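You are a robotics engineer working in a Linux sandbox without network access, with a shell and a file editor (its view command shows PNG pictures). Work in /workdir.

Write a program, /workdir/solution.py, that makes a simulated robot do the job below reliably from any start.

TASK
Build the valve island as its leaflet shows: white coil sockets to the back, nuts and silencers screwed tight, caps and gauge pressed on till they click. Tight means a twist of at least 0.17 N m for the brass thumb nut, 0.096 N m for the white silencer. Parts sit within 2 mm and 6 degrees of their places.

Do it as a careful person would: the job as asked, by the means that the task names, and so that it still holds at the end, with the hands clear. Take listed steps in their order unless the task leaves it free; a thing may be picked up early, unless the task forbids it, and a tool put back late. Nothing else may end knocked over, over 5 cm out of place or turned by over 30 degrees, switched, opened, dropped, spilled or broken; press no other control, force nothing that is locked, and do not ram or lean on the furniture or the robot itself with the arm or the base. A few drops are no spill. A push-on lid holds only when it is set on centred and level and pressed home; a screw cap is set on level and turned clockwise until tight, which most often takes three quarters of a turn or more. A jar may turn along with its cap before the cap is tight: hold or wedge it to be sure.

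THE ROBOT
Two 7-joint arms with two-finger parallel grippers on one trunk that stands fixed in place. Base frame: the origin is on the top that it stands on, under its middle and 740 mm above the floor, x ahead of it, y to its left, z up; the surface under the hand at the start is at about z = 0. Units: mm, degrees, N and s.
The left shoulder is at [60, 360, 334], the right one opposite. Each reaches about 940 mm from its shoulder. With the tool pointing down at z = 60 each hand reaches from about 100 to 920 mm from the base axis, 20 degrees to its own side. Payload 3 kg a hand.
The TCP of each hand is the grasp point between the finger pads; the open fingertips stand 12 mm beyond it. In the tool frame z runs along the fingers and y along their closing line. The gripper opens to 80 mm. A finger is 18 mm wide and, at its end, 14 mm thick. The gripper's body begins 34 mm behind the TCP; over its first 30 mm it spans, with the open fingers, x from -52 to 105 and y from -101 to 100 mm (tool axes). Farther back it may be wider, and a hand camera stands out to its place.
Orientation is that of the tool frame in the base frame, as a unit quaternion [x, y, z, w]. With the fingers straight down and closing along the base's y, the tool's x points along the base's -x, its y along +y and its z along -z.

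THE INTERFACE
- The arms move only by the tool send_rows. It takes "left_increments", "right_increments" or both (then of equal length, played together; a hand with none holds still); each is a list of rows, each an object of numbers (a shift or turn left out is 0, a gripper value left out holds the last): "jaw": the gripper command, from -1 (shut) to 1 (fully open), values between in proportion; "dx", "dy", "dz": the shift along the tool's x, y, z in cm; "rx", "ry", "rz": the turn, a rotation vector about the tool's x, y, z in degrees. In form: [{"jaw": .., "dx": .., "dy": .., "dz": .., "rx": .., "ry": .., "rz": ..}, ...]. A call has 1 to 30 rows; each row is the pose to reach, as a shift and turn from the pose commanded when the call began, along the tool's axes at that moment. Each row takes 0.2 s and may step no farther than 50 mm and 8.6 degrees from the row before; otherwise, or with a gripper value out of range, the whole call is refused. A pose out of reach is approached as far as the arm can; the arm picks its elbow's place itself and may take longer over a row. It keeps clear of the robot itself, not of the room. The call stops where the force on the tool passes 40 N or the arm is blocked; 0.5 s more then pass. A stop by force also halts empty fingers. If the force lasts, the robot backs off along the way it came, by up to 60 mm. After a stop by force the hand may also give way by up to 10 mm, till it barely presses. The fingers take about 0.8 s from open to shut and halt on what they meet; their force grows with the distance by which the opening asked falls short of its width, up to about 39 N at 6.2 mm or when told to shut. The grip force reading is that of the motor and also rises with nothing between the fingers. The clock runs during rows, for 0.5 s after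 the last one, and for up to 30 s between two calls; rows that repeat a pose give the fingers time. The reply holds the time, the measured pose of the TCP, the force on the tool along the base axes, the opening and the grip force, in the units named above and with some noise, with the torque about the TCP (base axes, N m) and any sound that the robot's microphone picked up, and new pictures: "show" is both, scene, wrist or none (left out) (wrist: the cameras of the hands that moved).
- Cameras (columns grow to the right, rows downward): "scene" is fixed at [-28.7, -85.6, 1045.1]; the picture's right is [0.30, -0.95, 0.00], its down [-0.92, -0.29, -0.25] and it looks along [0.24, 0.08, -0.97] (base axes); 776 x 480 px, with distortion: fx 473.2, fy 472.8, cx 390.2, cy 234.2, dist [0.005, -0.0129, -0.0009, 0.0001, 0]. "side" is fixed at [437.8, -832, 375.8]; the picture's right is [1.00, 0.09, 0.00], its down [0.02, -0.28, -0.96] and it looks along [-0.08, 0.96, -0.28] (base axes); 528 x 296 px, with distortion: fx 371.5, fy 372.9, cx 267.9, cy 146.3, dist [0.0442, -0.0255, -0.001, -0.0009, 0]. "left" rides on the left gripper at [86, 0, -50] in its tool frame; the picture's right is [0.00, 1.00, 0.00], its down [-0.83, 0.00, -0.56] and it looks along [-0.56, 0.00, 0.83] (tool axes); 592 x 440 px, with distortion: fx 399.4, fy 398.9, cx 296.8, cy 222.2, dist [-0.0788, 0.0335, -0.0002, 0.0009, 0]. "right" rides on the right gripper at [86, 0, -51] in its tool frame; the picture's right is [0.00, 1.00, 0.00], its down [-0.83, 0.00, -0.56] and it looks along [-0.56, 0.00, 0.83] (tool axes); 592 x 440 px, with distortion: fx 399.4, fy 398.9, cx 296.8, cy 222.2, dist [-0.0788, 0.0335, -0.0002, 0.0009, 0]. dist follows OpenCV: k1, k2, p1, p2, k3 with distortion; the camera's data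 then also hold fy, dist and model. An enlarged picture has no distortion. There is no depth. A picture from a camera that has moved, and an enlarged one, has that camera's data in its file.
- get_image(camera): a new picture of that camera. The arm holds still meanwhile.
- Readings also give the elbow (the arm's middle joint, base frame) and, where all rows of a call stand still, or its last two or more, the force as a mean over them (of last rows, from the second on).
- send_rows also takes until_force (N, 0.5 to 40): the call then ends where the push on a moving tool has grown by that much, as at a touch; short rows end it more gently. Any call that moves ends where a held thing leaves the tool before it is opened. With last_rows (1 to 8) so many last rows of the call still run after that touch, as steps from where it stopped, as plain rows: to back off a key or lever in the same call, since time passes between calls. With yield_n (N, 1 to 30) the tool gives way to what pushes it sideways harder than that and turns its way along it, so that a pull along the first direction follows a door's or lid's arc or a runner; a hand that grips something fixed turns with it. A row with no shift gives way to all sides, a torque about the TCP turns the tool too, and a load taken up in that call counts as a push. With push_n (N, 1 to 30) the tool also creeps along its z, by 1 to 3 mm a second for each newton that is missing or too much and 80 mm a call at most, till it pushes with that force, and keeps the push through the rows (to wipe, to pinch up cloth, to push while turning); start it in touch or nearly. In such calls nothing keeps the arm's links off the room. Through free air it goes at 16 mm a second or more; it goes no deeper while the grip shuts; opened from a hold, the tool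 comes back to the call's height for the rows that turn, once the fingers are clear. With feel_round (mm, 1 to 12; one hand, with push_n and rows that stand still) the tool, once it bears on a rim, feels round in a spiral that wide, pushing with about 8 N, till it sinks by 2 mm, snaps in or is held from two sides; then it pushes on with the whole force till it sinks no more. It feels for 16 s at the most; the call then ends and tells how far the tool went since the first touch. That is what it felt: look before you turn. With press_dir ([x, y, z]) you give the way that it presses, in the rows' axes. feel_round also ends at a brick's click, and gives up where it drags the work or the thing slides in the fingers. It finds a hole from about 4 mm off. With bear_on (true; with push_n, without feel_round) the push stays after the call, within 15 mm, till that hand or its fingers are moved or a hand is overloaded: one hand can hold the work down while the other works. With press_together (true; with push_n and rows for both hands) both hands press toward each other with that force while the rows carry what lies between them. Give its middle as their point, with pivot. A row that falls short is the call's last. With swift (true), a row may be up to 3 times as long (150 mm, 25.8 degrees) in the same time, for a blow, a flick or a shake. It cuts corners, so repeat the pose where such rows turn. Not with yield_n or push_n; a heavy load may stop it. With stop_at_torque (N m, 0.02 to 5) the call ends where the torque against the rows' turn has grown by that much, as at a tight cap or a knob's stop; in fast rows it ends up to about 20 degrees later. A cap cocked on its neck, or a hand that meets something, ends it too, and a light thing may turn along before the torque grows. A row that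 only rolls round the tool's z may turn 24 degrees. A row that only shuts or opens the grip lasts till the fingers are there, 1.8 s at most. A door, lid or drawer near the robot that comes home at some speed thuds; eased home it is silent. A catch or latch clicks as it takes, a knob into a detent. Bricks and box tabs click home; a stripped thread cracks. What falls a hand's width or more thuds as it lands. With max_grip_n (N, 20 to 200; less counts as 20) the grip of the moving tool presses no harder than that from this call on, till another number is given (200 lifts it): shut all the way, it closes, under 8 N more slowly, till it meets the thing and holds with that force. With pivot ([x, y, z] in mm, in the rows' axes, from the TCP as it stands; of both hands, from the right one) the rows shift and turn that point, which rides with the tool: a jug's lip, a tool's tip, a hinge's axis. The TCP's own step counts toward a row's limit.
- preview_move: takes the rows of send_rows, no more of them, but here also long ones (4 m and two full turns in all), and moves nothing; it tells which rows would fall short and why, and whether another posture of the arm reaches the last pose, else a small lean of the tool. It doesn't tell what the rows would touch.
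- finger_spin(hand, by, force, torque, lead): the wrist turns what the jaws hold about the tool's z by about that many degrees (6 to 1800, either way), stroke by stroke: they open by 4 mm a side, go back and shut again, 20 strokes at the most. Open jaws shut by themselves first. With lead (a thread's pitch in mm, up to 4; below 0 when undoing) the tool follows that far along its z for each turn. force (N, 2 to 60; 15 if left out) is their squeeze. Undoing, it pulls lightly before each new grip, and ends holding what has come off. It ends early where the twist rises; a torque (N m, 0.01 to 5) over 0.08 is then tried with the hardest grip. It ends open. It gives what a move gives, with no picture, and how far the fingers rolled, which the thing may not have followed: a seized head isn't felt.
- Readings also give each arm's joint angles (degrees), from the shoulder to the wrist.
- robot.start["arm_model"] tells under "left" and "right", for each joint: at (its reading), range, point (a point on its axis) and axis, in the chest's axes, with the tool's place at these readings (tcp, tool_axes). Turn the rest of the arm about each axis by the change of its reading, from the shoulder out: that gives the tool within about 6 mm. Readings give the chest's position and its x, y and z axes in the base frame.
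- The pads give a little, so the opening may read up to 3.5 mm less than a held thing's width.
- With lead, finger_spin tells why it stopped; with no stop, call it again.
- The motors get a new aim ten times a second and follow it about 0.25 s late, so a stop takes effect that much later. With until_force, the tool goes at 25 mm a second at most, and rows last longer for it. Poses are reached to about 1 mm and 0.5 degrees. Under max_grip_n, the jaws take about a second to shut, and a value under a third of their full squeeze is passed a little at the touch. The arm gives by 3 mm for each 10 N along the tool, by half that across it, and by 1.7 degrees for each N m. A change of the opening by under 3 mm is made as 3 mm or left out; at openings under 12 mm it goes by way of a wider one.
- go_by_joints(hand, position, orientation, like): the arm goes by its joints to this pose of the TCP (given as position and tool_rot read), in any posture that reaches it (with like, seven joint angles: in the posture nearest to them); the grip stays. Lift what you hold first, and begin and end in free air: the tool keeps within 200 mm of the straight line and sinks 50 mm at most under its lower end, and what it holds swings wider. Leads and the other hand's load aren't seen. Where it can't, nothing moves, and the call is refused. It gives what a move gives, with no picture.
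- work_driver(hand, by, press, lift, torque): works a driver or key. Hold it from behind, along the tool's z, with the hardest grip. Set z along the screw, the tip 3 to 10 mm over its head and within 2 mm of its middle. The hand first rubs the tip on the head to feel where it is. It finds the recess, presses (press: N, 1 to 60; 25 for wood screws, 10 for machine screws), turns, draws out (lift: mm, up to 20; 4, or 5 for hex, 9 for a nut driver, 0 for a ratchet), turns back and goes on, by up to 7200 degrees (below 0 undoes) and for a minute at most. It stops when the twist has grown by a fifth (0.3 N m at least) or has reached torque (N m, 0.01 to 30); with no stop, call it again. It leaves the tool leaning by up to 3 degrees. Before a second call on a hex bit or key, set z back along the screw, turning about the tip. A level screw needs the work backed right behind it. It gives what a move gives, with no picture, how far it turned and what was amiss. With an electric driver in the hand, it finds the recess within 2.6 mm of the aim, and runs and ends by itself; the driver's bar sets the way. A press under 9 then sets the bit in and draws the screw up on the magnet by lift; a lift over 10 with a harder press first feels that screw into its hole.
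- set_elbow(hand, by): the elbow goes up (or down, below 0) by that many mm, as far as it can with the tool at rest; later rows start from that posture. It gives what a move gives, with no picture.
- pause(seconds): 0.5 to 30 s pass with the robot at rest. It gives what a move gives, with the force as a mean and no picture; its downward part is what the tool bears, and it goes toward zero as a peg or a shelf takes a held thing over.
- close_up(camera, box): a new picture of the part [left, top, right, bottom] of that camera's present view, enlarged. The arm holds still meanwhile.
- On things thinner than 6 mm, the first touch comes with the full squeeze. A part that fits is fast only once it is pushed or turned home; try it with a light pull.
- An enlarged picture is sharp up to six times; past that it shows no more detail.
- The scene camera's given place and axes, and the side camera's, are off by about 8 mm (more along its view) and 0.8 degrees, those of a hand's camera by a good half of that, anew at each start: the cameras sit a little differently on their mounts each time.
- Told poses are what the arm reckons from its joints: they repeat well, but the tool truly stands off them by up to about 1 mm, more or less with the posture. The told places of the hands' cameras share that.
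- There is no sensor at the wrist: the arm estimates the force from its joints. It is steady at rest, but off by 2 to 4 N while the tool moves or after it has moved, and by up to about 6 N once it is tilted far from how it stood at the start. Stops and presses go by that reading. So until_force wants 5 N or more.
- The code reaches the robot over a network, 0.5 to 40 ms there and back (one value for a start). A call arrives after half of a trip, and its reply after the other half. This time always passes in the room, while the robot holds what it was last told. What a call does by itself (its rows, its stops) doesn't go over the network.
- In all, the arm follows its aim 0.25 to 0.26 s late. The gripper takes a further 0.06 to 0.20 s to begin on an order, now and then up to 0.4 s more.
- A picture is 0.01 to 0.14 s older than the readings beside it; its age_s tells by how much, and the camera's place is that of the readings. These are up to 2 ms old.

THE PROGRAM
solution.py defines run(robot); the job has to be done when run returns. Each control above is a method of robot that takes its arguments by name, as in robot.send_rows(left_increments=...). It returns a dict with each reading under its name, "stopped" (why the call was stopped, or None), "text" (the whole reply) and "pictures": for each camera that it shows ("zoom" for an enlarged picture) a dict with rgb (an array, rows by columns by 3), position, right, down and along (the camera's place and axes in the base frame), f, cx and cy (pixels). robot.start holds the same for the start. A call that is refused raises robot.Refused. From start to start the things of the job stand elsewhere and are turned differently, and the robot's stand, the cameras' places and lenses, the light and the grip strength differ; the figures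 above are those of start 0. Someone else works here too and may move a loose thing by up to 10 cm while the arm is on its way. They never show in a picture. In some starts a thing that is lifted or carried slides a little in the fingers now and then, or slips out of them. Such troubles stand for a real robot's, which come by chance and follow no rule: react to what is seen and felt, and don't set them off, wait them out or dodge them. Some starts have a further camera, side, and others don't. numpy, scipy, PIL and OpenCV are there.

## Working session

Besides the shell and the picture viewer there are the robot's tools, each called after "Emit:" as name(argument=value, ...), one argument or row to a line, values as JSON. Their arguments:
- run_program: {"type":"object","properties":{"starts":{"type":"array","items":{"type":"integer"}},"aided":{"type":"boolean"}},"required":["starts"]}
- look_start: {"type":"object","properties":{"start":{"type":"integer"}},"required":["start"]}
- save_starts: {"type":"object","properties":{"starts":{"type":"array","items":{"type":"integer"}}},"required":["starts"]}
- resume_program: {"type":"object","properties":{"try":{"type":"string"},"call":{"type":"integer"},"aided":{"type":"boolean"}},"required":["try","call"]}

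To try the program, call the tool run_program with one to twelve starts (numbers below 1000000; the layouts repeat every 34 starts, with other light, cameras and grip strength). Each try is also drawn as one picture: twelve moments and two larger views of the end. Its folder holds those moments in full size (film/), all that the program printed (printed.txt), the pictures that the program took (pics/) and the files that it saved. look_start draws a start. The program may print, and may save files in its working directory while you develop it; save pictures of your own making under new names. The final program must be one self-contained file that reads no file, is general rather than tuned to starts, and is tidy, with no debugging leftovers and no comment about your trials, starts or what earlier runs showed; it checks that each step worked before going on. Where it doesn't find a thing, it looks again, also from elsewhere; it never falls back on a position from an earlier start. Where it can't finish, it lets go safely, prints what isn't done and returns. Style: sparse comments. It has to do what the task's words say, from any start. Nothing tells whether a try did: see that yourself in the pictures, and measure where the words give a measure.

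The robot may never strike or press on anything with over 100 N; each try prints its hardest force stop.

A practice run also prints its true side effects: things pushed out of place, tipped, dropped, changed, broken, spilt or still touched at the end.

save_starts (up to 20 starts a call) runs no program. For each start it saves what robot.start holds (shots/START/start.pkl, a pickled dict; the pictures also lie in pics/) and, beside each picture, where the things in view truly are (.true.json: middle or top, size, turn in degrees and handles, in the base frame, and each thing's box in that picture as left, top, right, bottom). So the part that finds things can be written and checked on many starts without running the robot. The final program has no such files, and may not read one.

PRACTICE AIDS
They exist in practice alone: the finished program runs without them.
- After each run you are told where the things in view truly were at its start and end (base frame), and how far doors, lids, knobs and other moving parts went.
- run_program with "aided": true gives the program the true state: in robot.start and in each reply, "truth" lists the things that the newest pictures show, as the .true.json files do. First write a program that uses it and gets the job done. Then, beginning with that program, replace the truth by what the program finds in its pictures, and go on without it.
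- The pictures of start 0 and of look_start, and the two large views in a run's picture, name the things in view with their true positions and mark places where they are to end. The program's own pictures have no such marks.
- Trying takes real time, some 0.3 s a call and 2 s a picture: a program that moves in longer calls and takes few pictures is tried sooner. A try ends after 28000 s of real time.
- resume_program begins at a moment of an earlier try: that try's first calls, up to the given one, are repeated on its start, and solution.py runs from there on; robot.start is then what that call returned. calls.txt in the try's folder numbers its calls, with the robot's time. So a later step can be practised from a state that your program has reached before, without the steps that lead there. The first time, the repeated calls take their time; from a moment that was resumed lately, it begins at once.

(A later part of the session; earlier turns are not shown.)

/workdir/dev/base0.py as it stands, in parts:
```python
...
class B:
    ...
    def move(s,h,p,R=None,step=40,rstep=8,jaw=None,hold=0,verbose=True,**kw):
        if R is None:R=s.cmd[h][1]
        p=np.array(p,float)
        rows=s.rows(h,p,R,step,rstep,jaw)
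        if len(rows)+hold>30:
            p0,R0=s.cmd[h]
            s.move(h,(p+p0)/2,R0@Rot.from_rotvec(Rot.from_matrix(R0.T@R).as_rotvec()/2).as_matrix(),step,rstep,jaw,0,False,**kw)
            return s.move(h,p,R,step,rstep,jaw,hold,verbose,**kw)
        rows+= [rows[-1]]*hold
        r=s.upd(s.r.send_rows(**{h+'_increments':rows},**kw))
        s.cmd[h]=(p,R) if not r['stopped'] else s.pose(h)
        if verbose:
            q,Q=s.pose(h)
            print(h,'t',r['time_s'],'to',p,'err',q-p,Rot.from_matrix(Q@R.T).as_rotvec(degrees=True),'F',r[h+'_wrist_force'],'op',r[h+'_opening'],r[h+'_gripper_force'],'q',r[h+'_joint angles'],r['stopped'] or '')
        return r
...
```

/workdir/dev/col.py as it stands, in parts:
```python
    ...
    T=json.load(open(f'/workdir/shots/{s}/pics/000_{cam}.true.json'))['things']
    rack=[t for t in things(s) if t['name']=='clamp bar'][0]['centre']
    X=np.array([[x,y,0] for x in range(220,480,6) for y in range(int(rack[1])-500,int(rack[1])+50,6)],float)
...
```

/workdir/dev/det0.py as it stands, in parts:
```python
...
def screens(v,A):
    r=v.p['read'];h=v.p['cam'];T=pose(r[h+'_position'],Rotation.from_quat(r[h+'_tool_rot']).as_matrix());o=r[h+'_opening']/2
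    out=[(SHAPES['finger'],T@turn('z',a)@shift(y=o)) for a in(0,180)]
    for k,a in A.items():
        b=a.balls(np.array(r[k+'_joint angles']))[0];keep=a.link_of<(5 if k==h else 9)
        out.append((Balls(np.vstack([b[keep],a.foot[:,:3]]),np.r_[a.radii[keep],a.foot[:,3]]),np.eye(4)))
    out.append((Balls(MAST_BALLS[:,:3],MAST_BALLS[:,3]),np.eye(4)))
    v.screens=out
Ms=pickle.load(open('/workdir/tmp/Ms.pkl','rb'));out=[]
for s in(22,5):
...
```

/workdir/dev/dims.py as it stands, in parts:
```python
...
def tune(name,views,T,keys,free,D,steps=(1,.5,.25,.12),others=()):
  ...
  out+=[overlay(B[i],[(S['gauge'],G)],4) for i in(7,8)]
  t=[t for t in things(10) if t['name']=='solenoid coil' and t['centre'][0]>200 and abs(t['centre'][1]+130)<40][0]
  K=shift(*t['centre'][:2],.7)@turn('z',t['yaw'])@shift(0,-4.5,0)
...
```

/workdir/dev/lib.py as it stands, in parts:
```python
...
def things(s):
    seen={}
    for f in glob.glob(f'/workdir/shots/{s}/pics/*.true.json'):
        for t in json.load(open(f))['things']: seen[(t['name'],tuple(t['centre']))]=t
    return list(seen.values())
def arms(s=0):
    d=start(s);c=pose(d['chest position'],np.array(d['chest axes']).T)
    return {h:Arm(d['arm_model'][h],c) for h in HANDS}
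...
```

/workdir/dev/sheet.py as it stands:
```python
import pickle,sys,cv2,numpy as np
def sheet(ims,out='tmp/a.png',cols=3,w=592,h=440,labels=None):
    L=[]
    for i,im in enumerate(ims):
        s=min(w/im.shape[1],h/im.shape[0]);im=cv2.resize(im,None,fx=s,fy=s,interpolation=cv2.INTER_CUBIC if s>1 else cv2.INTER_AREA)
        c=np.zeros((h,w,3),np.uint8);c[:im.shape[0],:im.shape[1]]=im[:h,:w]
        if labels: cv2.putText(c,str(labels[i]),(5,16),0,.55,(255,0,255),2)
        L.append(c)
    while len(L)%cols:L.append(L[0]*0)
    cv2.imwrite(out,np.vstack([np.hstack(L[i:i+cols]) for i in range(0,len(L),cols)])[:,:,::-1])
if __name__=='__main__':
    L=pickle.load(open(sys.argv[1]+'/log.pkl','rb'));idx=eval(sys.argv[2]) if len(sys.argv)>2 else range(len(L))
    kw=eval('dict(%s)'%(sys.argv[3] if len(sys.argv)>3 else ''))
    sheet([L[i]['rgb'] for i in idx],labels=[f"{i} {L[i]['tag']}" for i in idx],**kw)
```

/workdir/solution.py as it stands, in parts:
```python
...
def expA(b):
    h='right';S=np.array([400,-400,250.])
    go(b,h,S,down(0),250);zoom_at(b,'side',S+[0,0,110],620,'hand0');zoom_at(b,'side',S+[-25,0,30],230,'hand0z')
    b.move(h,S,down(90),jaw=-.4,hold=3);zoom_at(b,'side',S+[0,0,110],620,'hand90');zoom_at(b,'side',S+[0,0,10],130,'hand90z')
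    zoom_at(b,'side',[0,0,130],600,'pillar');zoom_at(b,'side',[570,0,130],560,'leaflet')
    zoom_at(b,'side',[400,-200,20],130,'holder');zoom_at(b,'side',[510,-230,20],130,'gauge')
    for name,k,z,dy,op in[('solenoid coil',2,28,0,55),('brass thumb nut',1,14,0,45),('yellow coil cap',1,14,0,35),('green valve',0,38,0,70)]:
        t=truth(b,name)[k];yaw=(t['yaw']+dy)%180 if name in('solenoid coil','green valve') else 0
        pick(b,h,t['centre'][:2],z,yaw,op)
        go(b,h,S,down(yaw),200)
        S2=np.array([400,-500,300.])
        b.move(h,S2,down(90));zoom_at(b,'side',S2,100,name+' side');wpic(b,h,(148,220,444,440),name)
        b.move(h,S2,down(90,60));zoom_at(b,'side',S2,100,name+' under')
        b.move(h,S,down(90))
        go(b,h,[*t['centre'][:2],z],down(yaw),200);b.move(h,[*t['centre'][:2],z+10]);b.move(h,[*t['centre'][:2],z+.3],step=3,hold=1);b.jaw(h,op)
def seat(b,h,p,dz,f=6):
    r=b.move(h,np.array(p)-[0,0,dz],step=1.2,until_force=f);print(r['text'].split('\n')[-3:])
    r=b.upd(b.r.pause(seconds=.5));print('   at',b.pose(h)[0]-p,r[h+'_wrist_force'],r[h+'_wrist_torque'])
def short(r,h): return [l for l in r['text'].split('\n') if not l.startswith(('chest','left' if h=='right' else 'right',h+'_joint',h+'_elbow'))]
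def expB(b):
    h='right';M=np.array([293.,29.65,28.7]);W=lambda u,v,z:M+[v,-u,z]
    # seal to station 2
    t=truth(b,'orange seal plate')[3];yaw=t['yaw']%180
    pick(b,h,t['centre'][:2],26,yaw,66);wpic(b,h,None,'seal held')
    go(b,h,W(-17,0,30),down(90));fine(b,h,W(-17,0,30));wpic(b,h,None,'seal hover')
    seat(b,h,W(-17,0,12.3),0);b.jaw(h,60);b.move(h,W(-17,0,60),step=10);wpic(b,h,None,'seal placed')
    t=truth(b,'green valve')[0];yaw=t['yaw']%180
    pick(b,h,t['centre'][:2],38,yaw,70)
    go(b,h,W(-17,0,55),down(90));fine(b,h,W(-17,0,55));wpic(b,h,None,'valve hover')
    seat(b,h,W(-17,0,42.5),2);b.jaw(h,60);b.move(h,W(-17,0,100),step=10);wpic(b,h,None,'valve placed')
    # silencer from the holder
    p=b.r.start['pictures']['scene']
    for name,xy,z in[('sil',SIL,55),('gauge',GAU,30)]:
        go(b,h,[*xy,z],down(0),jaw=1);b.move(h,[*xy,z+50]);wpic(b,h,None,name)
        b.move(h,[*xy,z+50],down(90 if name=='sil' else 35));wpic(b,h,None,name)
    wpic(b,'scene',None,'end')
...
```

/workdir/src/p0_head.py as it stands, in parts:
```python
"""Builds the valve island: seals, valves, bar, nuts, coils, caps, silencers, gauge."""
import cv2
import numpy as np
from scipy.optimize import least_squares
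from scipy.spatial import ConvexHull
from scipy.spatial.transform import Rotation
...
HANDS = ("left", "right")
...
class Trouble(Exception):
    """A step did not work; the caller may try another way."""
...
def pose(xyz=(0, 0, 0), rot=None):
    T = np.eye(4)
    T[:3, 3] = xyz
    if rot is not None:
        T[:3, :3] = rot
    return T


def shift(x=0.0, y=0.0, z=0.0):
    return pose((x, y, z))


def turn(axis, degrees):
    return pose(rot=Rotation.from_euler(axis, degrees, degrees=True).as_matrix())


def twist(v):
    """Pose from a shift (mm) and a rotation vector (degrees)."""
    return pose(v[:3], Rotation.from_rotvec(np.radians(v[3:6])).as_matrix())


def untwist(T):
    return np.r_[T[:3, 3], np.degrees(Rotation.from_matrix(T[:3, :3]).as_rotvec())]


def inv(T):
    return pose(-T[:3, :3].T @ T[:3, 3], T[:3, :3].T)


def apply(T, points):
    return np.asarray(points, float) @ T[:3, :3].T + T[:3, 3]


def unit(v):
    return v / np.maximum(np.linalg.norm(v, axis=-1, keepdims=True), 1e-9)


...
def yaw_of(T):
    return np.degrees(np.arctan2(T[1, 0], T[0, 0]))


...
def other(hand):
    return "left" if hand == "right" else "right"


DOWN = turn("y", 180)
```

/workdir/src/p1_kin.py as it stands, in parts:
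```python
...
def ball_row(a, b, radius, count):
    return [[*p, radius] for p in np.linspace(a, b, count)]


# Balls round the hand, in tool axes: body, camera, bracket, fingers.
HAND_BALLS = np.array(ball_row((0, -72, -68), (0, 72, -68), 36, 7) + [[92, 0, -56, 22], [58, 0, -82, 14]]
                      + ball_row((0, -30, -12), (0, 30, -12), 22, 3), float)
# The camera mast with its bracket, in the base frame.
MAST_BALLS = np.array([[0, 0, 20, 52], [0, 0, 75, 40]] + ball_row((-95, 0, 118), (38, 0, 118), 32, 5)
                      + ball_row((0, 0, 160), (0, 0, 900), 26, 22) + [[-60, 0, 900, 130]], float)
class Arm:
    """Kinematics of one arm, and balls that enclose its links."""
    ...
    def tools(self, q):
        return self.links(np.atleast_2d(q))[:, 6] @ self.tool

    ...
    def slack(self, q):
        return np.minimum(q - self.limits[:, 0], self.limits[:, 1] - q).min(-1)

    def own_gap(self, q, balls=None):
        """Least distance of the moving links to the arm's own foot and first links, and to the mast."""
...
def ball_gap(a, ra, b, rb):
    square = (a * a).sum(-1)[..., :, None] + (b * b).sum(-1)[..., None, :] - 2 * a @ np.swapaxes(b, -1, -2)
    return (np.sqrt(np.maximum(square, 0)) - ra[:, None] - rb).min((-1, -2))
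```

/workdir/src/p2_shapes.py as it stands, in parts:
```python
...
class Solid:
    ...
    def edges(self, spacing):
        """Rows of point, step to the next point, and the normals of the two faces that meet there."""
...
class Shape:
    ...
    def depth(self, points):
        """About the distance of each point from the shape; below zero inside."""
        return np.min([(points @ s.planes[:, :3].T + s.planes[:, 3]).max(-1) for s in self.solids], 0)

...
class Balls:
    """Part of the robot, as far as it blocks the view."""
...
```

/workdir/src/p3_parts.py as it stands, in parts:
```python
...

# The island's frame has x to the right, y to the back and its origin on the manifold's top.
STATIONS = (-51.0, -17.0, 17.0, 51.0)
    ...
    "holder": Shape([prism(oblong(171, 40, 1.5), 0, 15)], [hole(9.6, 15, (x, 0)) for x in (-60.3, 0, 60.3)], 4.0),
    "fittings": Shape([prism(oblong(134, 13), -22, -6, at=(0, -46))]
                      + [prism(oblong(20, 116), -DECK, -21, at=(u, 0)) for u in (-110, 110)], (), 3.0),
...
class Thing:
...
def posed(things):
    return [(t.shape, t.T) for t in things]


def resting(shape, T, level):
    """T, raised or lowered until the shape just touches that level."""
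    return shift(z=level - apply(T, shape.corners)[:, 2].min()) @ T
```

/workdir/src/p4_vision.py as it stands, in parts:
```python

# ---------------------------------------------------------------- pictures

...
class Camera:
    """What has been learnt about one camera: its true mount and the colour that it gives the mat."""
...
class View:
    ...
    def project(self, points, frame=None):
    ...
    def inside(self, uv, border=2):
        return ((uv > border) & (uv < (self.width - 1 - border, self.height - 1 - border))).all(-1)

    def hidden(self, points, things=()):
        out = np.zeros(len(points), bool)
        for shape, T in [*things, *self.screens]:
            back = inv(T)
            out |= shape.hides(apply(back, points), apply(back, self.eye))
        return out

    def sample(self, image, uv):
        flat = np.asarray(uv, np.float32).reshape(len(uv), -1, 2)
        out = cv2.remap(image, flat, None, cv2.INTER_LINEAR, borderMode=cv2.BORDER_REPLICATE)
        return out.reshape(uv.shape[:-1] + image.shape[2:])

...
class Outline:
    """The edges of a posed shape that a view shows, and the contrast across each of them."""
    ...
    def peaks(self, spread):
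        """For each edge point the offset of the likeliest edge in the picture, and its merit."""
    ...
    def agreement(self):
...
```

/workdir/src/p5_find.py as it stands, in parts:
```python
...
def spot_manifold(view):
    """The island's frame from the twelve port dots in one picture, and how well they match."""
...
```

```bash
cd /workdir
cat > src/p6_rig.py <<'E'


# ---------------------------------------------------------------- the robot

ROW_KEYS = ("dx", "dy", "dz", "rx", "ry", "rz")


class Rig:
    """The robot's readings, and its moves in terms of base-frame poses."""

    def __init__(self, robot):
        self.robot, self.state = robot, dict(robot.start)
        chest = pose(self.state["chest position"], np.array(self.state["chest axes"]).T)
        self.arms = {h: Arm(self.state["arm_model"][h], chest) for h in HANDS}
        self.cameras = {h: Camera() for h in HANDS}
        self.lenses = {h: View(self.state["pictures"][h], self.cameras[h]) for h in HANDS}
        self.mounts = {h: inv(self.tool(h)) @ self.lenses[h].told for h in HANDS}

    def call(self, control, **arguments):
        try:
            reply = getattr(self.robot, control)(**arguments)
        except self.robot.Refused as refusal:
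            raise Trouble(f"{control} was refused: {refusal}")
        self.state.update(reply)
        return reply

    def tool(self, hand):
        return pose(self.state[hand + "_position"], Rotation.from_quat(self.state[hand + "_tool_rot"]).as_matrix())

    def joints(self, hand):
        return np.array(self.state[hand + "_joint angles"], float)

    def opening(self, hand):
        return float(self.state[hand + "_opening"])

    def rows(self, hand, goals, step, spin=8.0):
        """Rows that lead in straight lines through the goals."""
        back, last, out = inv(self.tool(hand)), np.zeros(6), []
        for goal in goals:
            move = untwist(back @ goal)
            change = move - last
            count = int(np.ceil(max(np.linalg.norm(change[:3]) / step, np.linalg.norm(change[3:]) / spin, 0.1)))
            out += [last + change * (k + 1) / count for k in range(count)]
            last = move
        if len(out) > 30:
            return self.rows(hand, goals, 1.2 * step, min(1.2 * spin, 24.0))
        return [dict(zip(ROW_KEYS, (move * (0.1, 0.1, 0.1, 1, 1, 1)).tolist())) for move in out]

    def can_glide(self, hand, *goals):
        reply = self.robot.preview_move(**{hand + "_increments": self.rows(hand, goals, 20)})
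        return not reply.get(hand + " hand would fall short")

    def glide(self, hand, *goals, step=20.0, **options):
        return self.call("send_rows", **{hand + "_increments": self.rows(hand, goals, step)}, **options)

    def jaws(self, hand, width):
        self.call("send_rows", **{hand + "_increments": [{"jaw": float(np.clip(width / 40 - 1, -1, 1))}]})

    def swing(self, hand, T, q):
        return self.call("go_by_joints", hand=hand, position=T[:3, 3].tolist(), like=q.tolist(),
                         orientation=Rotation.from_matrix(T[:3, :3]).as_quat().tolist())

    def screens(self, hand, T, opening, joints):
        """What of the robot can block this hand's camera."""
        balls = [MAST_BALLS]
        for side, arm in self.arms.items():
            links = np.c_[arm.balls(joints[side])[0], arm.radii]
            balls += [links[arm.link_of < 5] if side == hand else links, arm.foot]
        balls = np.vstack(balls)
        return [(Balls(balls[:, :3], balls[:, 3]), np.eye(4))] + [
            (SHAPES["finger"], T @ turn("z", a) @ shift(y=opening / 2)) for a in (0, 180)]

    def look(self, hand):
        picture = self.call("get_image", camera=hand)["pictures"][hand]
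        joints = {h: self.joints(h) for h in HANDS}
        return View(picture, self.cameras[hand], self.screens(hand, self.tool(hand), self.opening(hand), joints))

    def gaze(self, hand, target, yaw, distance, slant):
        """The tool pose from which the camera sees target at that distance, slant degrees off the vertical."""
        R = turn("z", yaw) @ DOWN @ turn("y", 34 - slant)
        camera = R @ self.mounts[hand]
        return shift(*(target - distance * camera[:3, 2] - camera[:3, 3])) @ R
E
cat > src/p7_room.py <<'E'


# ---------------------------------------------------------------- keeping clear

# Boxes in tool axes, as x, y and z ranges: body, back plate, camera, its bracket and the wrist.
BODY = np.array([[-23, 23, -101, 101, -58, -34], [-32, 32, -101, 101, -104, -58], [-52, -23, -25, 25, -90, -47],
                 [68, 96, -17, 17, -68, -32], [96, 105, -17, 17, -62, -40], [25, 70, -8, 8, -100, -58],
                 [-48, 48, -48, 48, -260, -104], [-32, 32, -92, 92, -150, -104]], float)
BOX_CORNERS = np.array([[x, y, z] for x in (0, 1) for y in (2, 3) for z in (4, 5)])
WALL, WINDOW = 420.0, -810.0


def finger_boxes(opening):
    w = opening / 2
    one = np.array([[-9, 9, w, w + 14.5, -6, 12], [-10, 10, w, w + 21, -20, -6], [-11, 11, w, w + 28, -34, -20]])
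    return np.vstack([one, one[:, [0, 1, 3, 2, 4, 5]] * (1, 1, -1, -1, 1, 1)])


class Room:
    """What stands on the bench, and ways for the arms to get about among it."""

    def __init__(self, rig):
        self.rig, self.things, self.island, self.table = rig, [], None, 0.0
        self.loads = dict.fromkeys(HANDS)
        self.parking = {}
        for hand, side in zip(HANDS, (1, -1)):
            q = rig.arms[hand].postures(shift(330, 450 * side, 500) @ DOWN)
            self.parking[hand] = q[np.argmin(np.abs(q[:, [0, 2, 4]]).sum(1))]
        self.update()

    def update(self):
        """To be called when things have come, gone or moved."""
        clouds = [apply(t.T, t.shape.cloud) for t in self.things]
        self.cloud = np.vstack(clouds + [np.zeros((0, 3))])
        self.tree = cKDTree(self.cloud)
        self.tall = cKDTree(self.cloud[self.cloud[:, 2] > self.table + 60])

    def plane_gaps(self, points):
        gap = points[..., 2] - self.table
        if self.island is not None:
            local = apply(inv(self.island), points)
            gap = np.minimum(gap, np.minimum(WALL - local[..., 1], local[..., 0] - WINDOW))
        return gap

    def box_gaps(self, T, boxes, far=25.0):
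        """Distances, up to far, from boxes in the axes of T to the things and to the table and walls."""
        corners = apply(T, boxes[:, BOX_CORNERS])
        flat = self.plane_gaps(corners).min(1)
        low, high = corners.min((0, 1)) - far, corners.max((0, 1)) + far
        near = apply(inv(T), self.cloud[((self.cloud > low) & (self.cloud < high)).all(1)])
        gaps = np.full(len(boxes), far)
        for i, box in enumerate(boxes if len(near) else ()):
            out = np.maximum(box[::2] - near, near - box[1::2])
            out = out[out.max(1) < far]
            if len(out):
                gaps[i] = min(far, (np.linalg.norm(out.clip(0), axis=1) + out.max(1).clip(None, 0)).min())
        return gaps, flat

    def hand_gaps(self, T, opening):
        """The room round the fingers, round the rest of the hand, and under the fingertips."""
        gaps, flat = self.box_gaps(T, np.vstack([finger_boxes(opening), BODY]))
        return gaps[:6].min(), min(gaps[6:].min(), flat[6:].min()), flat[:6].min()

    def arm_gaps(self, hand, q, beside=None):
        """The room round the arm's links in each posture, with the other arm parked or at beside."""
        arm, second = self.rig.arms[hand], self.rig.arms[other(hand)]
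        balls = arm.balls(q)
        fixed = np.vstack([np.c_[second.balls(self.parking[other(hand)] if beside is None else beside)[0],
                                 second.radii], second.foot])
        gap = np.minimum(arm.own_gap(q, balls), ball_gap(balls, arm.radii, fixed[:, :3], fixed[:, 3]) - 10)
        links = (arm.link_of >= 2) & (arm.link_of <= 5)
        room = np.minimum(self.plane_gaps(balls[:, links]),
                          self.tall.query(balls[:, links], distance_upper_bound=150)[0]) - arm.radii[links]
        return np.minimum(gap, room.min(1) - 10)

    def postures(self, hand, T, least=0.0):
        """The postures that reach T with room to spare, and the cost of each, the cheapest first."""
        arm = self.rig.arms[hand]
        q = arm.postures(T, 6.0)
        if not len(q):
            return q, np.zeros(0)
        gap = self.arm_gaps(hand, q)
        cost = (12 * np.exp(-arm.slack(q) / 10) + 8 * np.exp(-gap.clip(0) / 20) + (q[:, 2] / 60) ** 2
                + (q[:, 4] / 70) ** 2 + 6 * np.exp(-(q[:, 3] - arm.limits[3, 0]) / 25))
        order = [i for i in np.argsort(cost) if gap[i] > least]
        return q[order], cost[order]

    def follow(self, hand, q, T):
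        """The posture for T that is nearest to q, if there is one close by."""
        found, cost = self.postures(hand, T)
        if len(found):
            change = np.linalg.norm(found - q, axis=1)
            best = np.argmin(change + 2 * cost)
            if change[best] < 70:
                return found[best]
        return None

    def leeway(self, hand, q):
        """For each posture, by how much the room round arm, hand and load passes what a swing needs."""
        arm = self.rig.arms[hand]
        boxes = [finger_boxes(self.rig.opening(hand)), BODY]
        if self.loads[hand] is not None:
            part, held = self.loads[hand]
            corners = apply(held, part.shape.corners)
            boxes.append(np.c_[corners.min(0), corners.max(0)].reshape(1, 6))
        hands = [np.min(self.box_gaps(T, np.vstack(boxes))) for T in arm.tools(q)]
        return np.minimum(np.array(hands) - 18, self.arm_gaps(hand, q, self.rig.joints(other(hand))) - 8)

    def is_free(self, hand, a, b):
        q = np.linspace(a, b, int(np.abs(b - a).max() / 4) + 4)
        spare = self.leeway(hand, q)
        way = np.linalg.norm(np.diff(self.rig.arms[hand].tools(q)[:, :3, 3], axis=0), axis=1).cumsum()
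        way = np.r_[0, way]
        allowed = np.minimum(0, np.minimum(spare[0] - 1 + 0.1 * way, spare[-1] - 1 + 0.1 * (way[-1] - way)))
        return (spare >= allowed).all()

    def detours(self, hand, a, b):
        """Lists of postures to pass on the way from a to b, the shortest first."""
        arm = self.rig.arms[hand]
        yield []
        ends = [a, b]
        for lift in (40, 90, 170):
            raised = [self.follow(hand, q, shift(z=lift) @ arm.tools(q)[0]) for q in (a, b)]
            ends = [old if new is None else new for old, new in zip(ends, raised)]
            yield ends
        chance = np.random.default_rng(0)
        for attempt in range(40):
            middle = self.parking[hand] + chance.normal(0, 20, 7) * (attempt > 0)
            middle[6] = (a[6] + b[6]) / 2
            if arm.slack(middle) > 5:
                yield [middle] if attempt % 2 else [ends[0], middle, ends[1]]

    def travel(self, hand, q, T=None):
        """Swings the arm through free air to the posture q, which has the tool at T."""
        rig, arm, start = self.rig, self.rig.arms[hand], self.rig.joints(hand)
        for via in self.detours(hand, start, q):
            path = [start, *via, q]
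            if all(self.is_free(hand, a, b) for a, b in zip(path, path[1:])):
                break
        else:
            raise Trouble("no free way for the arm")
        stops = [p for a, b in zip(path, path[1:]) if np.abs(b - a).max() > 0.5
                 for p in np.linspace(a, b, int(np.abs((b - a) * (1, 1, 1, 1, 0.6, 0.8, 0.3)).max() / 50) + 2)[1:]]
        for i, stop in enumerate(stops):
            goal = T if T is not None and i == len(stops) - 1 else arm.tools(stop)[0]
            reply = rig.swing(hand, goal, stop)
            if reply["stopped"] or np.linalg.norm((rig.tool(hand) - goal)[:3, 3]) > 8:
                raise Trouble(f"the arm did not arrive ({reply['stopped']})")

    def reach(self, hand, T):
        """Brings the tool to T, with the other arm parked."""
        q, cost = self.postures(hand, T)
        if not len(q):
            raise Trouble("out of reach")
        self.park(other(hand))
        self.travel(hand, q[np.argmin(cost + np.linalg.norm(q - self.rig.joints(hand), axis=1) / 60)], T)

    def park(self, hand):
        if np.abs(self.rig.joints(hand) - self.parking[hand]).max() > 8:
            self.travel(hand, self.parking[hand])
E
sed -i 's/from scipy.spatial import ConvexHull/from scipy.spatial import ConvexHull, cKDTree/; s/^import cv2/import copy\n\nimport cv2/' src/p0_head.py
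python3 - <<'E'
p='/workdir/src/p1_kin.py';s=open(p).read()
s=s.replace('''# Balls round the hand, in tool axes: body, camera, bracket, fingers.
HAND_BALLS = np.array(ball_row((0, -72, -68), (0, 72, -68), 36, 7) + [[92, 0, -56, 22], [58, 0, -82, 14]]
''','''# Balls round the hand, in tool axes: body, camera, bracket, back plate, fingers.
HAND_BALLS = np.array(ball_row((0, -72, -68), (0, 72, -68), 36, 7)
                      + [[88, 0, -52, 22], [58, 0, -82, 14], [-36, 0, -68, 24]]
''')
open(p,'w').write(s)
E
cat > src/p8_survey.py <<'E'


# ---------------------------------------------------------------- looking about

def calibrate(sightings, island):
    """The island's pose and the hand cameras' true mounts, from views with the manifold's pose in each."""
    cameras = list(dict.fromkeys(view.camera for view, _ in sightings))
    data = []
    for view, T in sightings:
        o = Outline(view, SHAPES["manifold"], T, (), 3.0)
        offset, merit = o.peaks(1.0)
        good = (merit > 0.55) & (abs(offset) < 1.0) & (o.own[:, 2] > -0.1)
        weight = np.sqrt(o.weight[good] / o.weight[good].sum()) * np.linalg.norm(view.eye - T[:3, 3]) / view.focal[0]
        data.append((view, o.own[good], o.normal[good], (o.uv + offset[:, None] * o.normal)[good], weight / 0.05))
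    prior = np.r_[[30, 30, 30, 0.15, 0.15, 5], np.tile([8, 8, 8, 0.7, 0.7, 0.7], len(cameras))]

    def misses(x):
        T, out = island @ twist(x[:6]), [x / prior]
        for view, own, normal, seen, weight in data:
            k = 6 + 6 * cameras.index(view.camera)
            out.append(weight * ((view.project(apply(T, own), view.told @ twist(x[k:k + 6])) - seen) * normal).sum(1))
        return np.concatenate(out)

    x = least_squares(misses, np.zeros(len(prior))).x
    for i, camera in enumerate(cameras):
        camera.fix = twist(x[6 + 6 * i:12 + 6 * i])
    return island @ twist(x[:6]), 0.05 * np.sqrt((misses(x) ** 2).sum() / len(data))


def sight_manifold(view):
    score, T = spot_manifold(view)
    if score < 0.4:
        return None
    shape = SHAPES["manifold"]
    scale = max(1.0, view.focal[0] / np.linalg.norm(view.eye - T[:3, 3]))
    T = fit([view], shape, T, free=(9, 9, 9, 1, 1, 5), spreads=scale * np.array([4, 3, 2, 1.5, 1, 0.7]))
    return T if Outline(view, shape, T).agreement() > 0.55 else None


class Survey:
    """Finds the island, learns the hand cameras on it, and finds the things round it."""

    def __init__(self, room):
        self.room, self.rig = room, room.rig
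        self.views, self.sightings, self.outlooks = [], [], None

    def set_island(self, T):
        room = self.room
        room.island, room.table = T, T[2, 3] - DECK
        for thing in room.things:
            if thing.name in ("manifold", "fittings"):
                thing.T = T
        room.update()

    def locate_island(self):
        room, rig = self.room, self.rig
        T = sight_manifold(View(rig.state["pictures"]["scene"], Camera()))
        for hand, y in (("left", 300), ("right", -100), ("left", 100), ("left", 520), ("right", -350)):
            if T is None:
                room.reach(hand, rig.gaze(hand, np.array([280, y, 0.0]), 0, 480, 0))
                T = sight_manifold(rig.look(hand))
        if T is None:
            raise Trouble("the manifold was not found")
        T = shift(*T[:2, 3], DECK) @ turn("z", yaw_of(T))
        # Until the leaflets are found, the whole back of the bench counts as taken up by them.
        room.things = [Thing("manifold", T), Thing("fittings", T)]
        room.things += [Thing("leaflet", T @ shift(u, 150, -DECK)) for u in (-220, 200, 620)]
        self.set_island(T)

    def learn_camera(self, hand):
        room, rig = self.room, self.rig

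        def posture(yaw, distance, slant):
            T = rig.gaze(hand, room.island[:3, 3], yaw, distance, slant)
            q, cost = room.postures(hand, T, 10)
            if len(q) and cost[0] < 9 and min(room.hand_gaps(T, 80)) > 20:
                return q[0, 6], T
            return None

        shots = []
        for distance, slant, picks in ((200, 34, (0, 0.5, 1)), (250, 0, (0.25, 0.75)), (230, 50, (0.5,))):
            options = [p for yaw in range(0, 360, 15) if (p := posture(yaw, distance, slant))]
            options.sort(key=lambda p: p[0])
            shots += [options[round(f * (len(options) - 1))] for f in picks if options]
        for _, T in sorted(shots, key=lambda p: p[0]):
            try:
                room.reach(hand, T)
            except Trouble:
                continue
            self.add(rig.look(hand))
        if sum(view.camera is rig.cameras[hand] for view, _ in self.sightings) < 3:
            raise Trouble(f"the {hand} camera could not be set up on the manifold")

    def add(self, view):
        self.views.append(view)
        if view.inside(view.project(self.room.island[:3, 3]), 30) and (T := sight_manifold(view)) is not None:
            self.sightings.append((view, T))

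    def settle_cameras(self):
        T, miss = calibrate(self.sightings, self.room.island)
        if miss > 1.0:
            raise Trouble("the views of the manifold do not agree")
        self.set_island(T)
        mat = apply(T, [[u, v, -DECK] for u in range(-380, 380, 10) for v in range(-100, 160, 10)])
        for camera in self.rig.cameras.values():
            seen = []
            for view in self.views:
                if view.camera is camera:
                    uv = view.project(mat)
                    seen += list(view.sample(view.smooth, uv)[self.visible(view, mat)])
                    view.cache.clear()
            camera.mat = np.log(np.median(seen, axis=0) + 8)

    def visible(self, view, points):
        seen = view.inside(view.project(points), 22)
        seen[seen] = ~view.hidden(points[seen], posed(t for t in self.room.things if t.name == "manifold"))
        return seen

    def plan_outlooks(self):
        """Poses from which a hand's camera overlooks a part of the bench, and the spots that each shows."""
        room, rig = self.room, self.rig
        spots = apply(room.island, [[u, v, 15 - DECK] for u in range(-600, 561, 20) for v in range(-340, 341, 20)])
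        local = apply(inv(room.island), spots)
        self.spots = spots[(spots[:, 0] > -60) & ((local[:, 1] < 230) | (abs(abs(local[:, 0]) - 330) < 130))]
        self.outlooks = []
        for hand in HANDS:
            for u in (-430, -220, 0, 220, 400):
                for v, yaw in [(v, yaw) for v in (-190, -40, 120) for yaw in range(0, 360, 45)]:
                    T = rig.gaze(hand, apply(room.island, (u, v, -DECK)), yaw, 440, 5)
                    q, cost = room.postures(hand, T, 15)
                    if len(q) and cost[0] < 7 and min(room.hand_gaps(T, 80)) > 24:
                        view = copy.copy(rig.lenses[hand])
                        view.told = T @ rig.mounts[hand]
                        view.screens = rig.screens(hand, T, 80, {**room.parking, hand: q[0]})
                        self.outlooks.append((hand, T, q[0], self.visible(view, self.spots)))

    def next_view(self, wanted, hands=HANDS):
        """Takes the picture that shows most of the wanted spots, and wants these less from then on."""
        rig = self.rig
        gains = [(wanted @ shown) * (hand in hands) * (1 - np.abs(q - rig.joints(hand)).max() / 1500)
                 for hand, _, q, shown in self.outlooks]
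        for i in np.argsort(gains)[::-1][:6]:
            hand, T, q, shown = self.outlooks[i]
            try:
                self.room.park(other(hand))
                rig.jaws(hand, 80) if rig.opening(hand) < 75 else None
                self.room.travel(hand, q, T)
            except Trouble:
                continue
            wanted[shown] *= 0.2
            return rig.look(hand)
        raise Trouble("no place to look from")

    def explore(self):
        self.locate_island()
        self.plan_outlooks()
        wanted = np.ones(len(self.spots))
        for hand, side in zip(HANDS, (1, -1)):
            self.learn_camera(hand)
            mine = wanted * (side * self.spots[:, 1] > -60)
            for _ in range(5):
                if max(mine @ shown for h, _, _, shown in self.outlooks if h == hand) < 60:
                    break
                self.add(self.next_view(mine, [hand]))
                wanted[self.visible(self.views[-1], self.spots)] *= 0.2
        self.settle_cameras()
E
cat > dev/mock.py <<'E'
"""Kinematic stand-in for the robot with a flat-shaded renderer, for catching logic errors offline."""
from lib import *
RGB={None:(150,150,140),'black':(40,40,37),'white':(190,188,175),'orange':(184,103,47),'red':(136,48,40),'green':(49,106,69),'blue':(50,80,127),'brass':(135,100,45),'yellow':(169,137,32)}
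ALIAS={'orange seal plate':'seal','black blanking block':'block','clamp bar':'bar','solenoid coil':'coil','brass thumb nut':'nut','yellow coil cap':'cap'}
def truth_pose(t):
    n=ALIAS.get(t['name'],t['name']);R=turn('z',t['yaw'])
    return n,shift(*t['centre'])@R@shift(*-SHAPES[n].middle)
def faces(solid):
    if not hasattr(solid,'F'):
        solid.F=[]
        for p in solid.planes:
            c=solid.corners[abs(solid.corners@p[:3]+p[3])<2e-3];c=np.unique(c.round(4),axis=0)
            if len(c)<3: continue
            a=unit(c[0]-c.mean(0));b=np.cross(p[:3],a);d=c-c.mean(0);solid.F.append((c[np.argsort(np.arctan2(d@b,d@a))],p[:3]))
    return solid.F
def render(view,items,island,rng):
    K=2;H,W=view.height*K,view.width*K
    if not hasattr(view.camera,'rays'):
        g=np.stack(np.meshgrid((np.arange(W)+.5)/K-.5,(np.arange(H)+.5)/K-.5),-1).reshape(-1,1,2)
        xy=cv2.undistortPoints((g-view.centre)/view.focal,np.eye(3),view.dist).reshape(H,W,2);view.camera.rays=np.dstack([xy,np.ones((H,W))]).astype(np.float32)
    F=view.frame;r=view.camera.rays@F[:3,:3].T.astype(np.float32);eye=F[:3,3]
    z=np.where(r[...,2]<-1e-3,-eye[2]/np.minimum(r[...,2],-1e-3),1e4).astype(np.float32)
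    B=inv(island);p=(r*z[...,None]+eye.astype(np.float32))@B[:2,:3].T.astype(np.float32)+B[:2,3].astype(np.float32)
    im=np.empty((H,W,3),np.float32);im[:]=(150,145,125)
    im[(abs(p[...,0])<405)&(p[...,1]>-115)&(p[...,1]<420)]=(78,86,88);im[(p[...,0]>425)&(p[...,1]>-115)&(p[...,1]<420)]=(90,100,68)
    def poly(X,n,col,bias=0):
        if (apply(inv(F),X)[:,2]<8).any() or n@(eye-X[0])<=0: return
        X=np.vstack([np.linspace(a,b,int(np.linalg.norm(b-a)/15)+1,endpoint=False) for a,b in zip(X,np.roll(X,-1,0))])
        uv=(view.project(X)+.5)*K-.5;lo=np.maximum(np.floor(uv.min(0)),0).astype(int);hi=np.minimum(np.ceil(uv.max(0))+1,(W,H)).astype(int)
        if (hi<=lo).any(): return
        m=np.zeros((hi[1]-lo[1],hi[0]-lo[0]),np.uint8);cv2.fillPoly(m,[((uv-lo)*16).round().astype(np.int32)],1,shift=4)
        S=np.s_[lo[1]:hi[1],lo[0]:hi[0]];d=(n@(X[0]-eye))/np.minimum(r[S]@n.astype(np.float32),-1e-4)-bias
        m=(m>0)&(d<z[S]);z[S][m]=d[m];im[S][m]=col
    for name,shape,T in items:
        c=apply(T,shape.middle)
        if shape.radius<60 and not view.inside(view.project(c),-150): continue
        for s in shape.solids:
            col=np.array(RGB[s.colour]if name not in('leaflet','finger','rack') else {'leaflet':(200,198,185),'finger':(45,42,40),'rack':(120,120,110)}[name],float)
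            for c,n in faces(s):
                n=T[:3,:3]@n;poly(apply(T,c),n,col*(.72+.28*n[2]+.12*n[1]+.06*n[0]))
        h=shape.edges[shape.edge_tones==1]
        for k in range(0,len(h)-15,16): poly(apply(T,h[k:k+16,0]),T[:3,:3]@h[k,2],(14,14,14),.6)
    im=cv2.GaussianBlur(cv2.resize(im,(view.width,view.height),interpolation=cv2.INTER_AREA),(0,0),.7)
    return np.clip(im+rng.normal(0,1.5,im.shape),0,255).astype(np.uint8)
class Mock:
    class Refused(Exception): pass
    def __init__(s,n,extra=None):
        s.start=start(n);s.A=arms(n);s.rng=np.random.default_rng(n);s.t=0;s.n=0;s.pics=0
        s.q={h:np.array(s.start[h+'_joint angles']) for h in HANDS};s.T={h:s.A[h].tools(s.q[h])[0] for h in HANDS};s.op=dict.fromkeys(HANDS,80.);s.held=dict.fromkeys(HANDS)
        M=pickle.load(open('/workdir/tmp/Ms.pkl','rb'))[n] if n!=4 else shift(290,420,0)
        s.M=shift(*M[:2,3],28)@turn('z',-90);s.things=[Thing('manifold',s.M),Thing('fittings',s.M),Thing('leaflet',s.M@shift(0,215,-28)),Thing('leaflet',s.M@shift(691,213,-28))]
        s.things+=[Thing(*truth_pose(t)) for t in things(n)]
        S=[t for t in s.things if t.name=='seal'];s.things.append(Thing('rack',shift(*np.mean([t.T[:2,3] for t in S],0),0)@turn('z',yaw_of(S[0].T))))
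        def free(name,R,box):
            for i in range(999):
                t=Thing(name,s.M@shift(s.rng.uniform(*box[:2]),s.rng.uniform(*box[2:]),-28)@turn('z',s.rng.uniform(-30,30) if name=='holder' else s.rng.uniform(0,360))@R);t.T=resting(t.shape,t.T,0)
                if t.T[0,3]>110 and all(o.shape.depth(apply(inv(o.T)@t.T,t.shape.cloud)).min()>4 for o in s.things): s.things.append(t);return t
        H=free('holder',np.eye(4),(200,300,60,190));free('gauge',np.eye(4),(250,400,-100,280))
        for i in range(3-sum(t.name=='cap' for t in s.things)): free('cap',np.eye(4),(0,400,-150,200))
        free('silencer',KINDS['silencer'].fallen[0],(-100,250,-150,190))
        if n%2: free('silencer',KINDS['silencer'].fallen[0],(-100,250,-150,190))
        else: s.things.append(Thing('silencer',H.T@shift(z=15)))
        s.cam={}
        for h in HANDS:
            v=View(s.start['pictures'][h],Camera());v.camera.fix=twist(s.rng.normal(0,1,6)*(4,4,4,.4,.4,.4))
            T=pose(s.start[h+'_position'],Rotation.from_quat(s.start[h+'_tool_rot']).as_matrix());s.cam[h]=(v,inv(T)@v.told)
        s.hits=[]
    def reply(s,dt=0,stopped=None,**k):
        s.t+=dt;s.n+=1;r=dict(time_s=s.t,stopped=stopped,text='',pictures={},**k)
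        for h in HANDS:
            r.update({h+'_position':s.T[h][:3,3].tolist(),h+'_tool_rot':Rotation.from_matrix(s.T[h][:3,:3]).as_quat().tolist(),h+'_joint angles':s.q[h].tolist(),h+'_opening':s.op[h],h+'_gripper_force':40. if s.held[h] else 0.,h+'_wrist_force':[0,0,0],h+'_wrist_torque':[0,0,0]})
        return r
    def put(s,h,T,like):
        q=s.A[h].postures(T,1.,.2)
        if not len(q): return False
        s.q[h]=q[np.argmin(np.linalg.norm(q-like,axis=1))];s.T[h]=T
        if s.held[h]: s.held[h][0].T=T@s.held[h][1]
        return True
    def go_by_joints(s,hand,position,orientation,like):
        q=s.q[hand]
        if not s.put(hand,pose(position,Rotation.from_quat(orientation).as_matrix()),np.array(like)): raise s.Refused('no posture')
        return s.reply(.8+abs(q-s.q[hand]).max()/50)
    def preview_move(s,**k): return {'text':''}
    def get_image(s,camera):
        v,m=s.cam[camera];v.told=s.T[camera]@m;s.pics+=1
        items=[(t.name,t.shape,t.T) for t in s.things]+[('finger',SHAPES['finger'],s.T[camera]@turn('z',a)@shift(y=s.op[camera]/2+1)) for a in(0,180)]
        p=dict(s.start['pictures'][camera]);p.update(rgb=render(v,items,s.M,s.rng),position=v.told[:3,3],right=v.told[:3,0],down=v.told[:3,1],along=v.told[:3,2])
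        r=s.reply();r['pictures']={camera:p};return r
    def pause(s,seconds): return s.reply(seconds)
E
cat > dev/t_survey.py <<'E'
from mock import *
for n in eval(sys.argv[1]):
    m=Mock(n);t=time.time();rig=Rig(m);room=Room(rig);sv=Survey(room);sv.explore()
    print(n,'t',round(time.time()-t,1),'sim',round(m.t),m.n,m.pics,len(sv.sightings),len(sv.outlooks),untwist(inv(m.M)@room.island),[untwist(inv(m.cam[h][0].camera.fix)@rig.cameras[h].fix) for h in HANDS])
    cov=sum(sv.visible(v,sv.spots).astype(int) for v in sv.views);print('cover',np.bincount(cov.clip(0,3))/len(cov))
sheet([v.rgb for v in sv.views],'/workdir/tmp/a.png',5,355,264)
E
cd dev; python3 t_survey.py "[4,9,10]"
```

```text
4 t 8.4 sim 60 47 16 11 124 [ 0.02  0.01  0.09  0.02  0.01 -0.01] [array([-0.02, -0.09,  0.05, -0.02,  0.  ,  0.01]), array([ 0.03, -0.04,  0.06, -0.01, -0.01,  0.02])]
cover [0.11 0.23 0.23 0.44]
9 t 9.6 sim 60 51 19 14 132 [0.03 0.01 0.08 0.03 0.02 0.01] [array([-0.11, -0.03,  0.16, -0.01,  0.02, -0.01]), array([ 0.03, -0.03,  0.17, -0.01, -0.01, -0.01])]
cover [0.12 0.14 0.23 0.51]
10 t 10.2 sim 84 68 19 15 124 [ 0.02  0.01  0.08  0.07  0.02 -0.  ] [array([ 0.02, -0.01,  0.19, -0.  , -0.01, -0.  ]), array([ 0.01, -0.08,  0.11, -0.02, -0.  ,  0.01])]
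cover [0.13 0.13 0.23 0.51]
```

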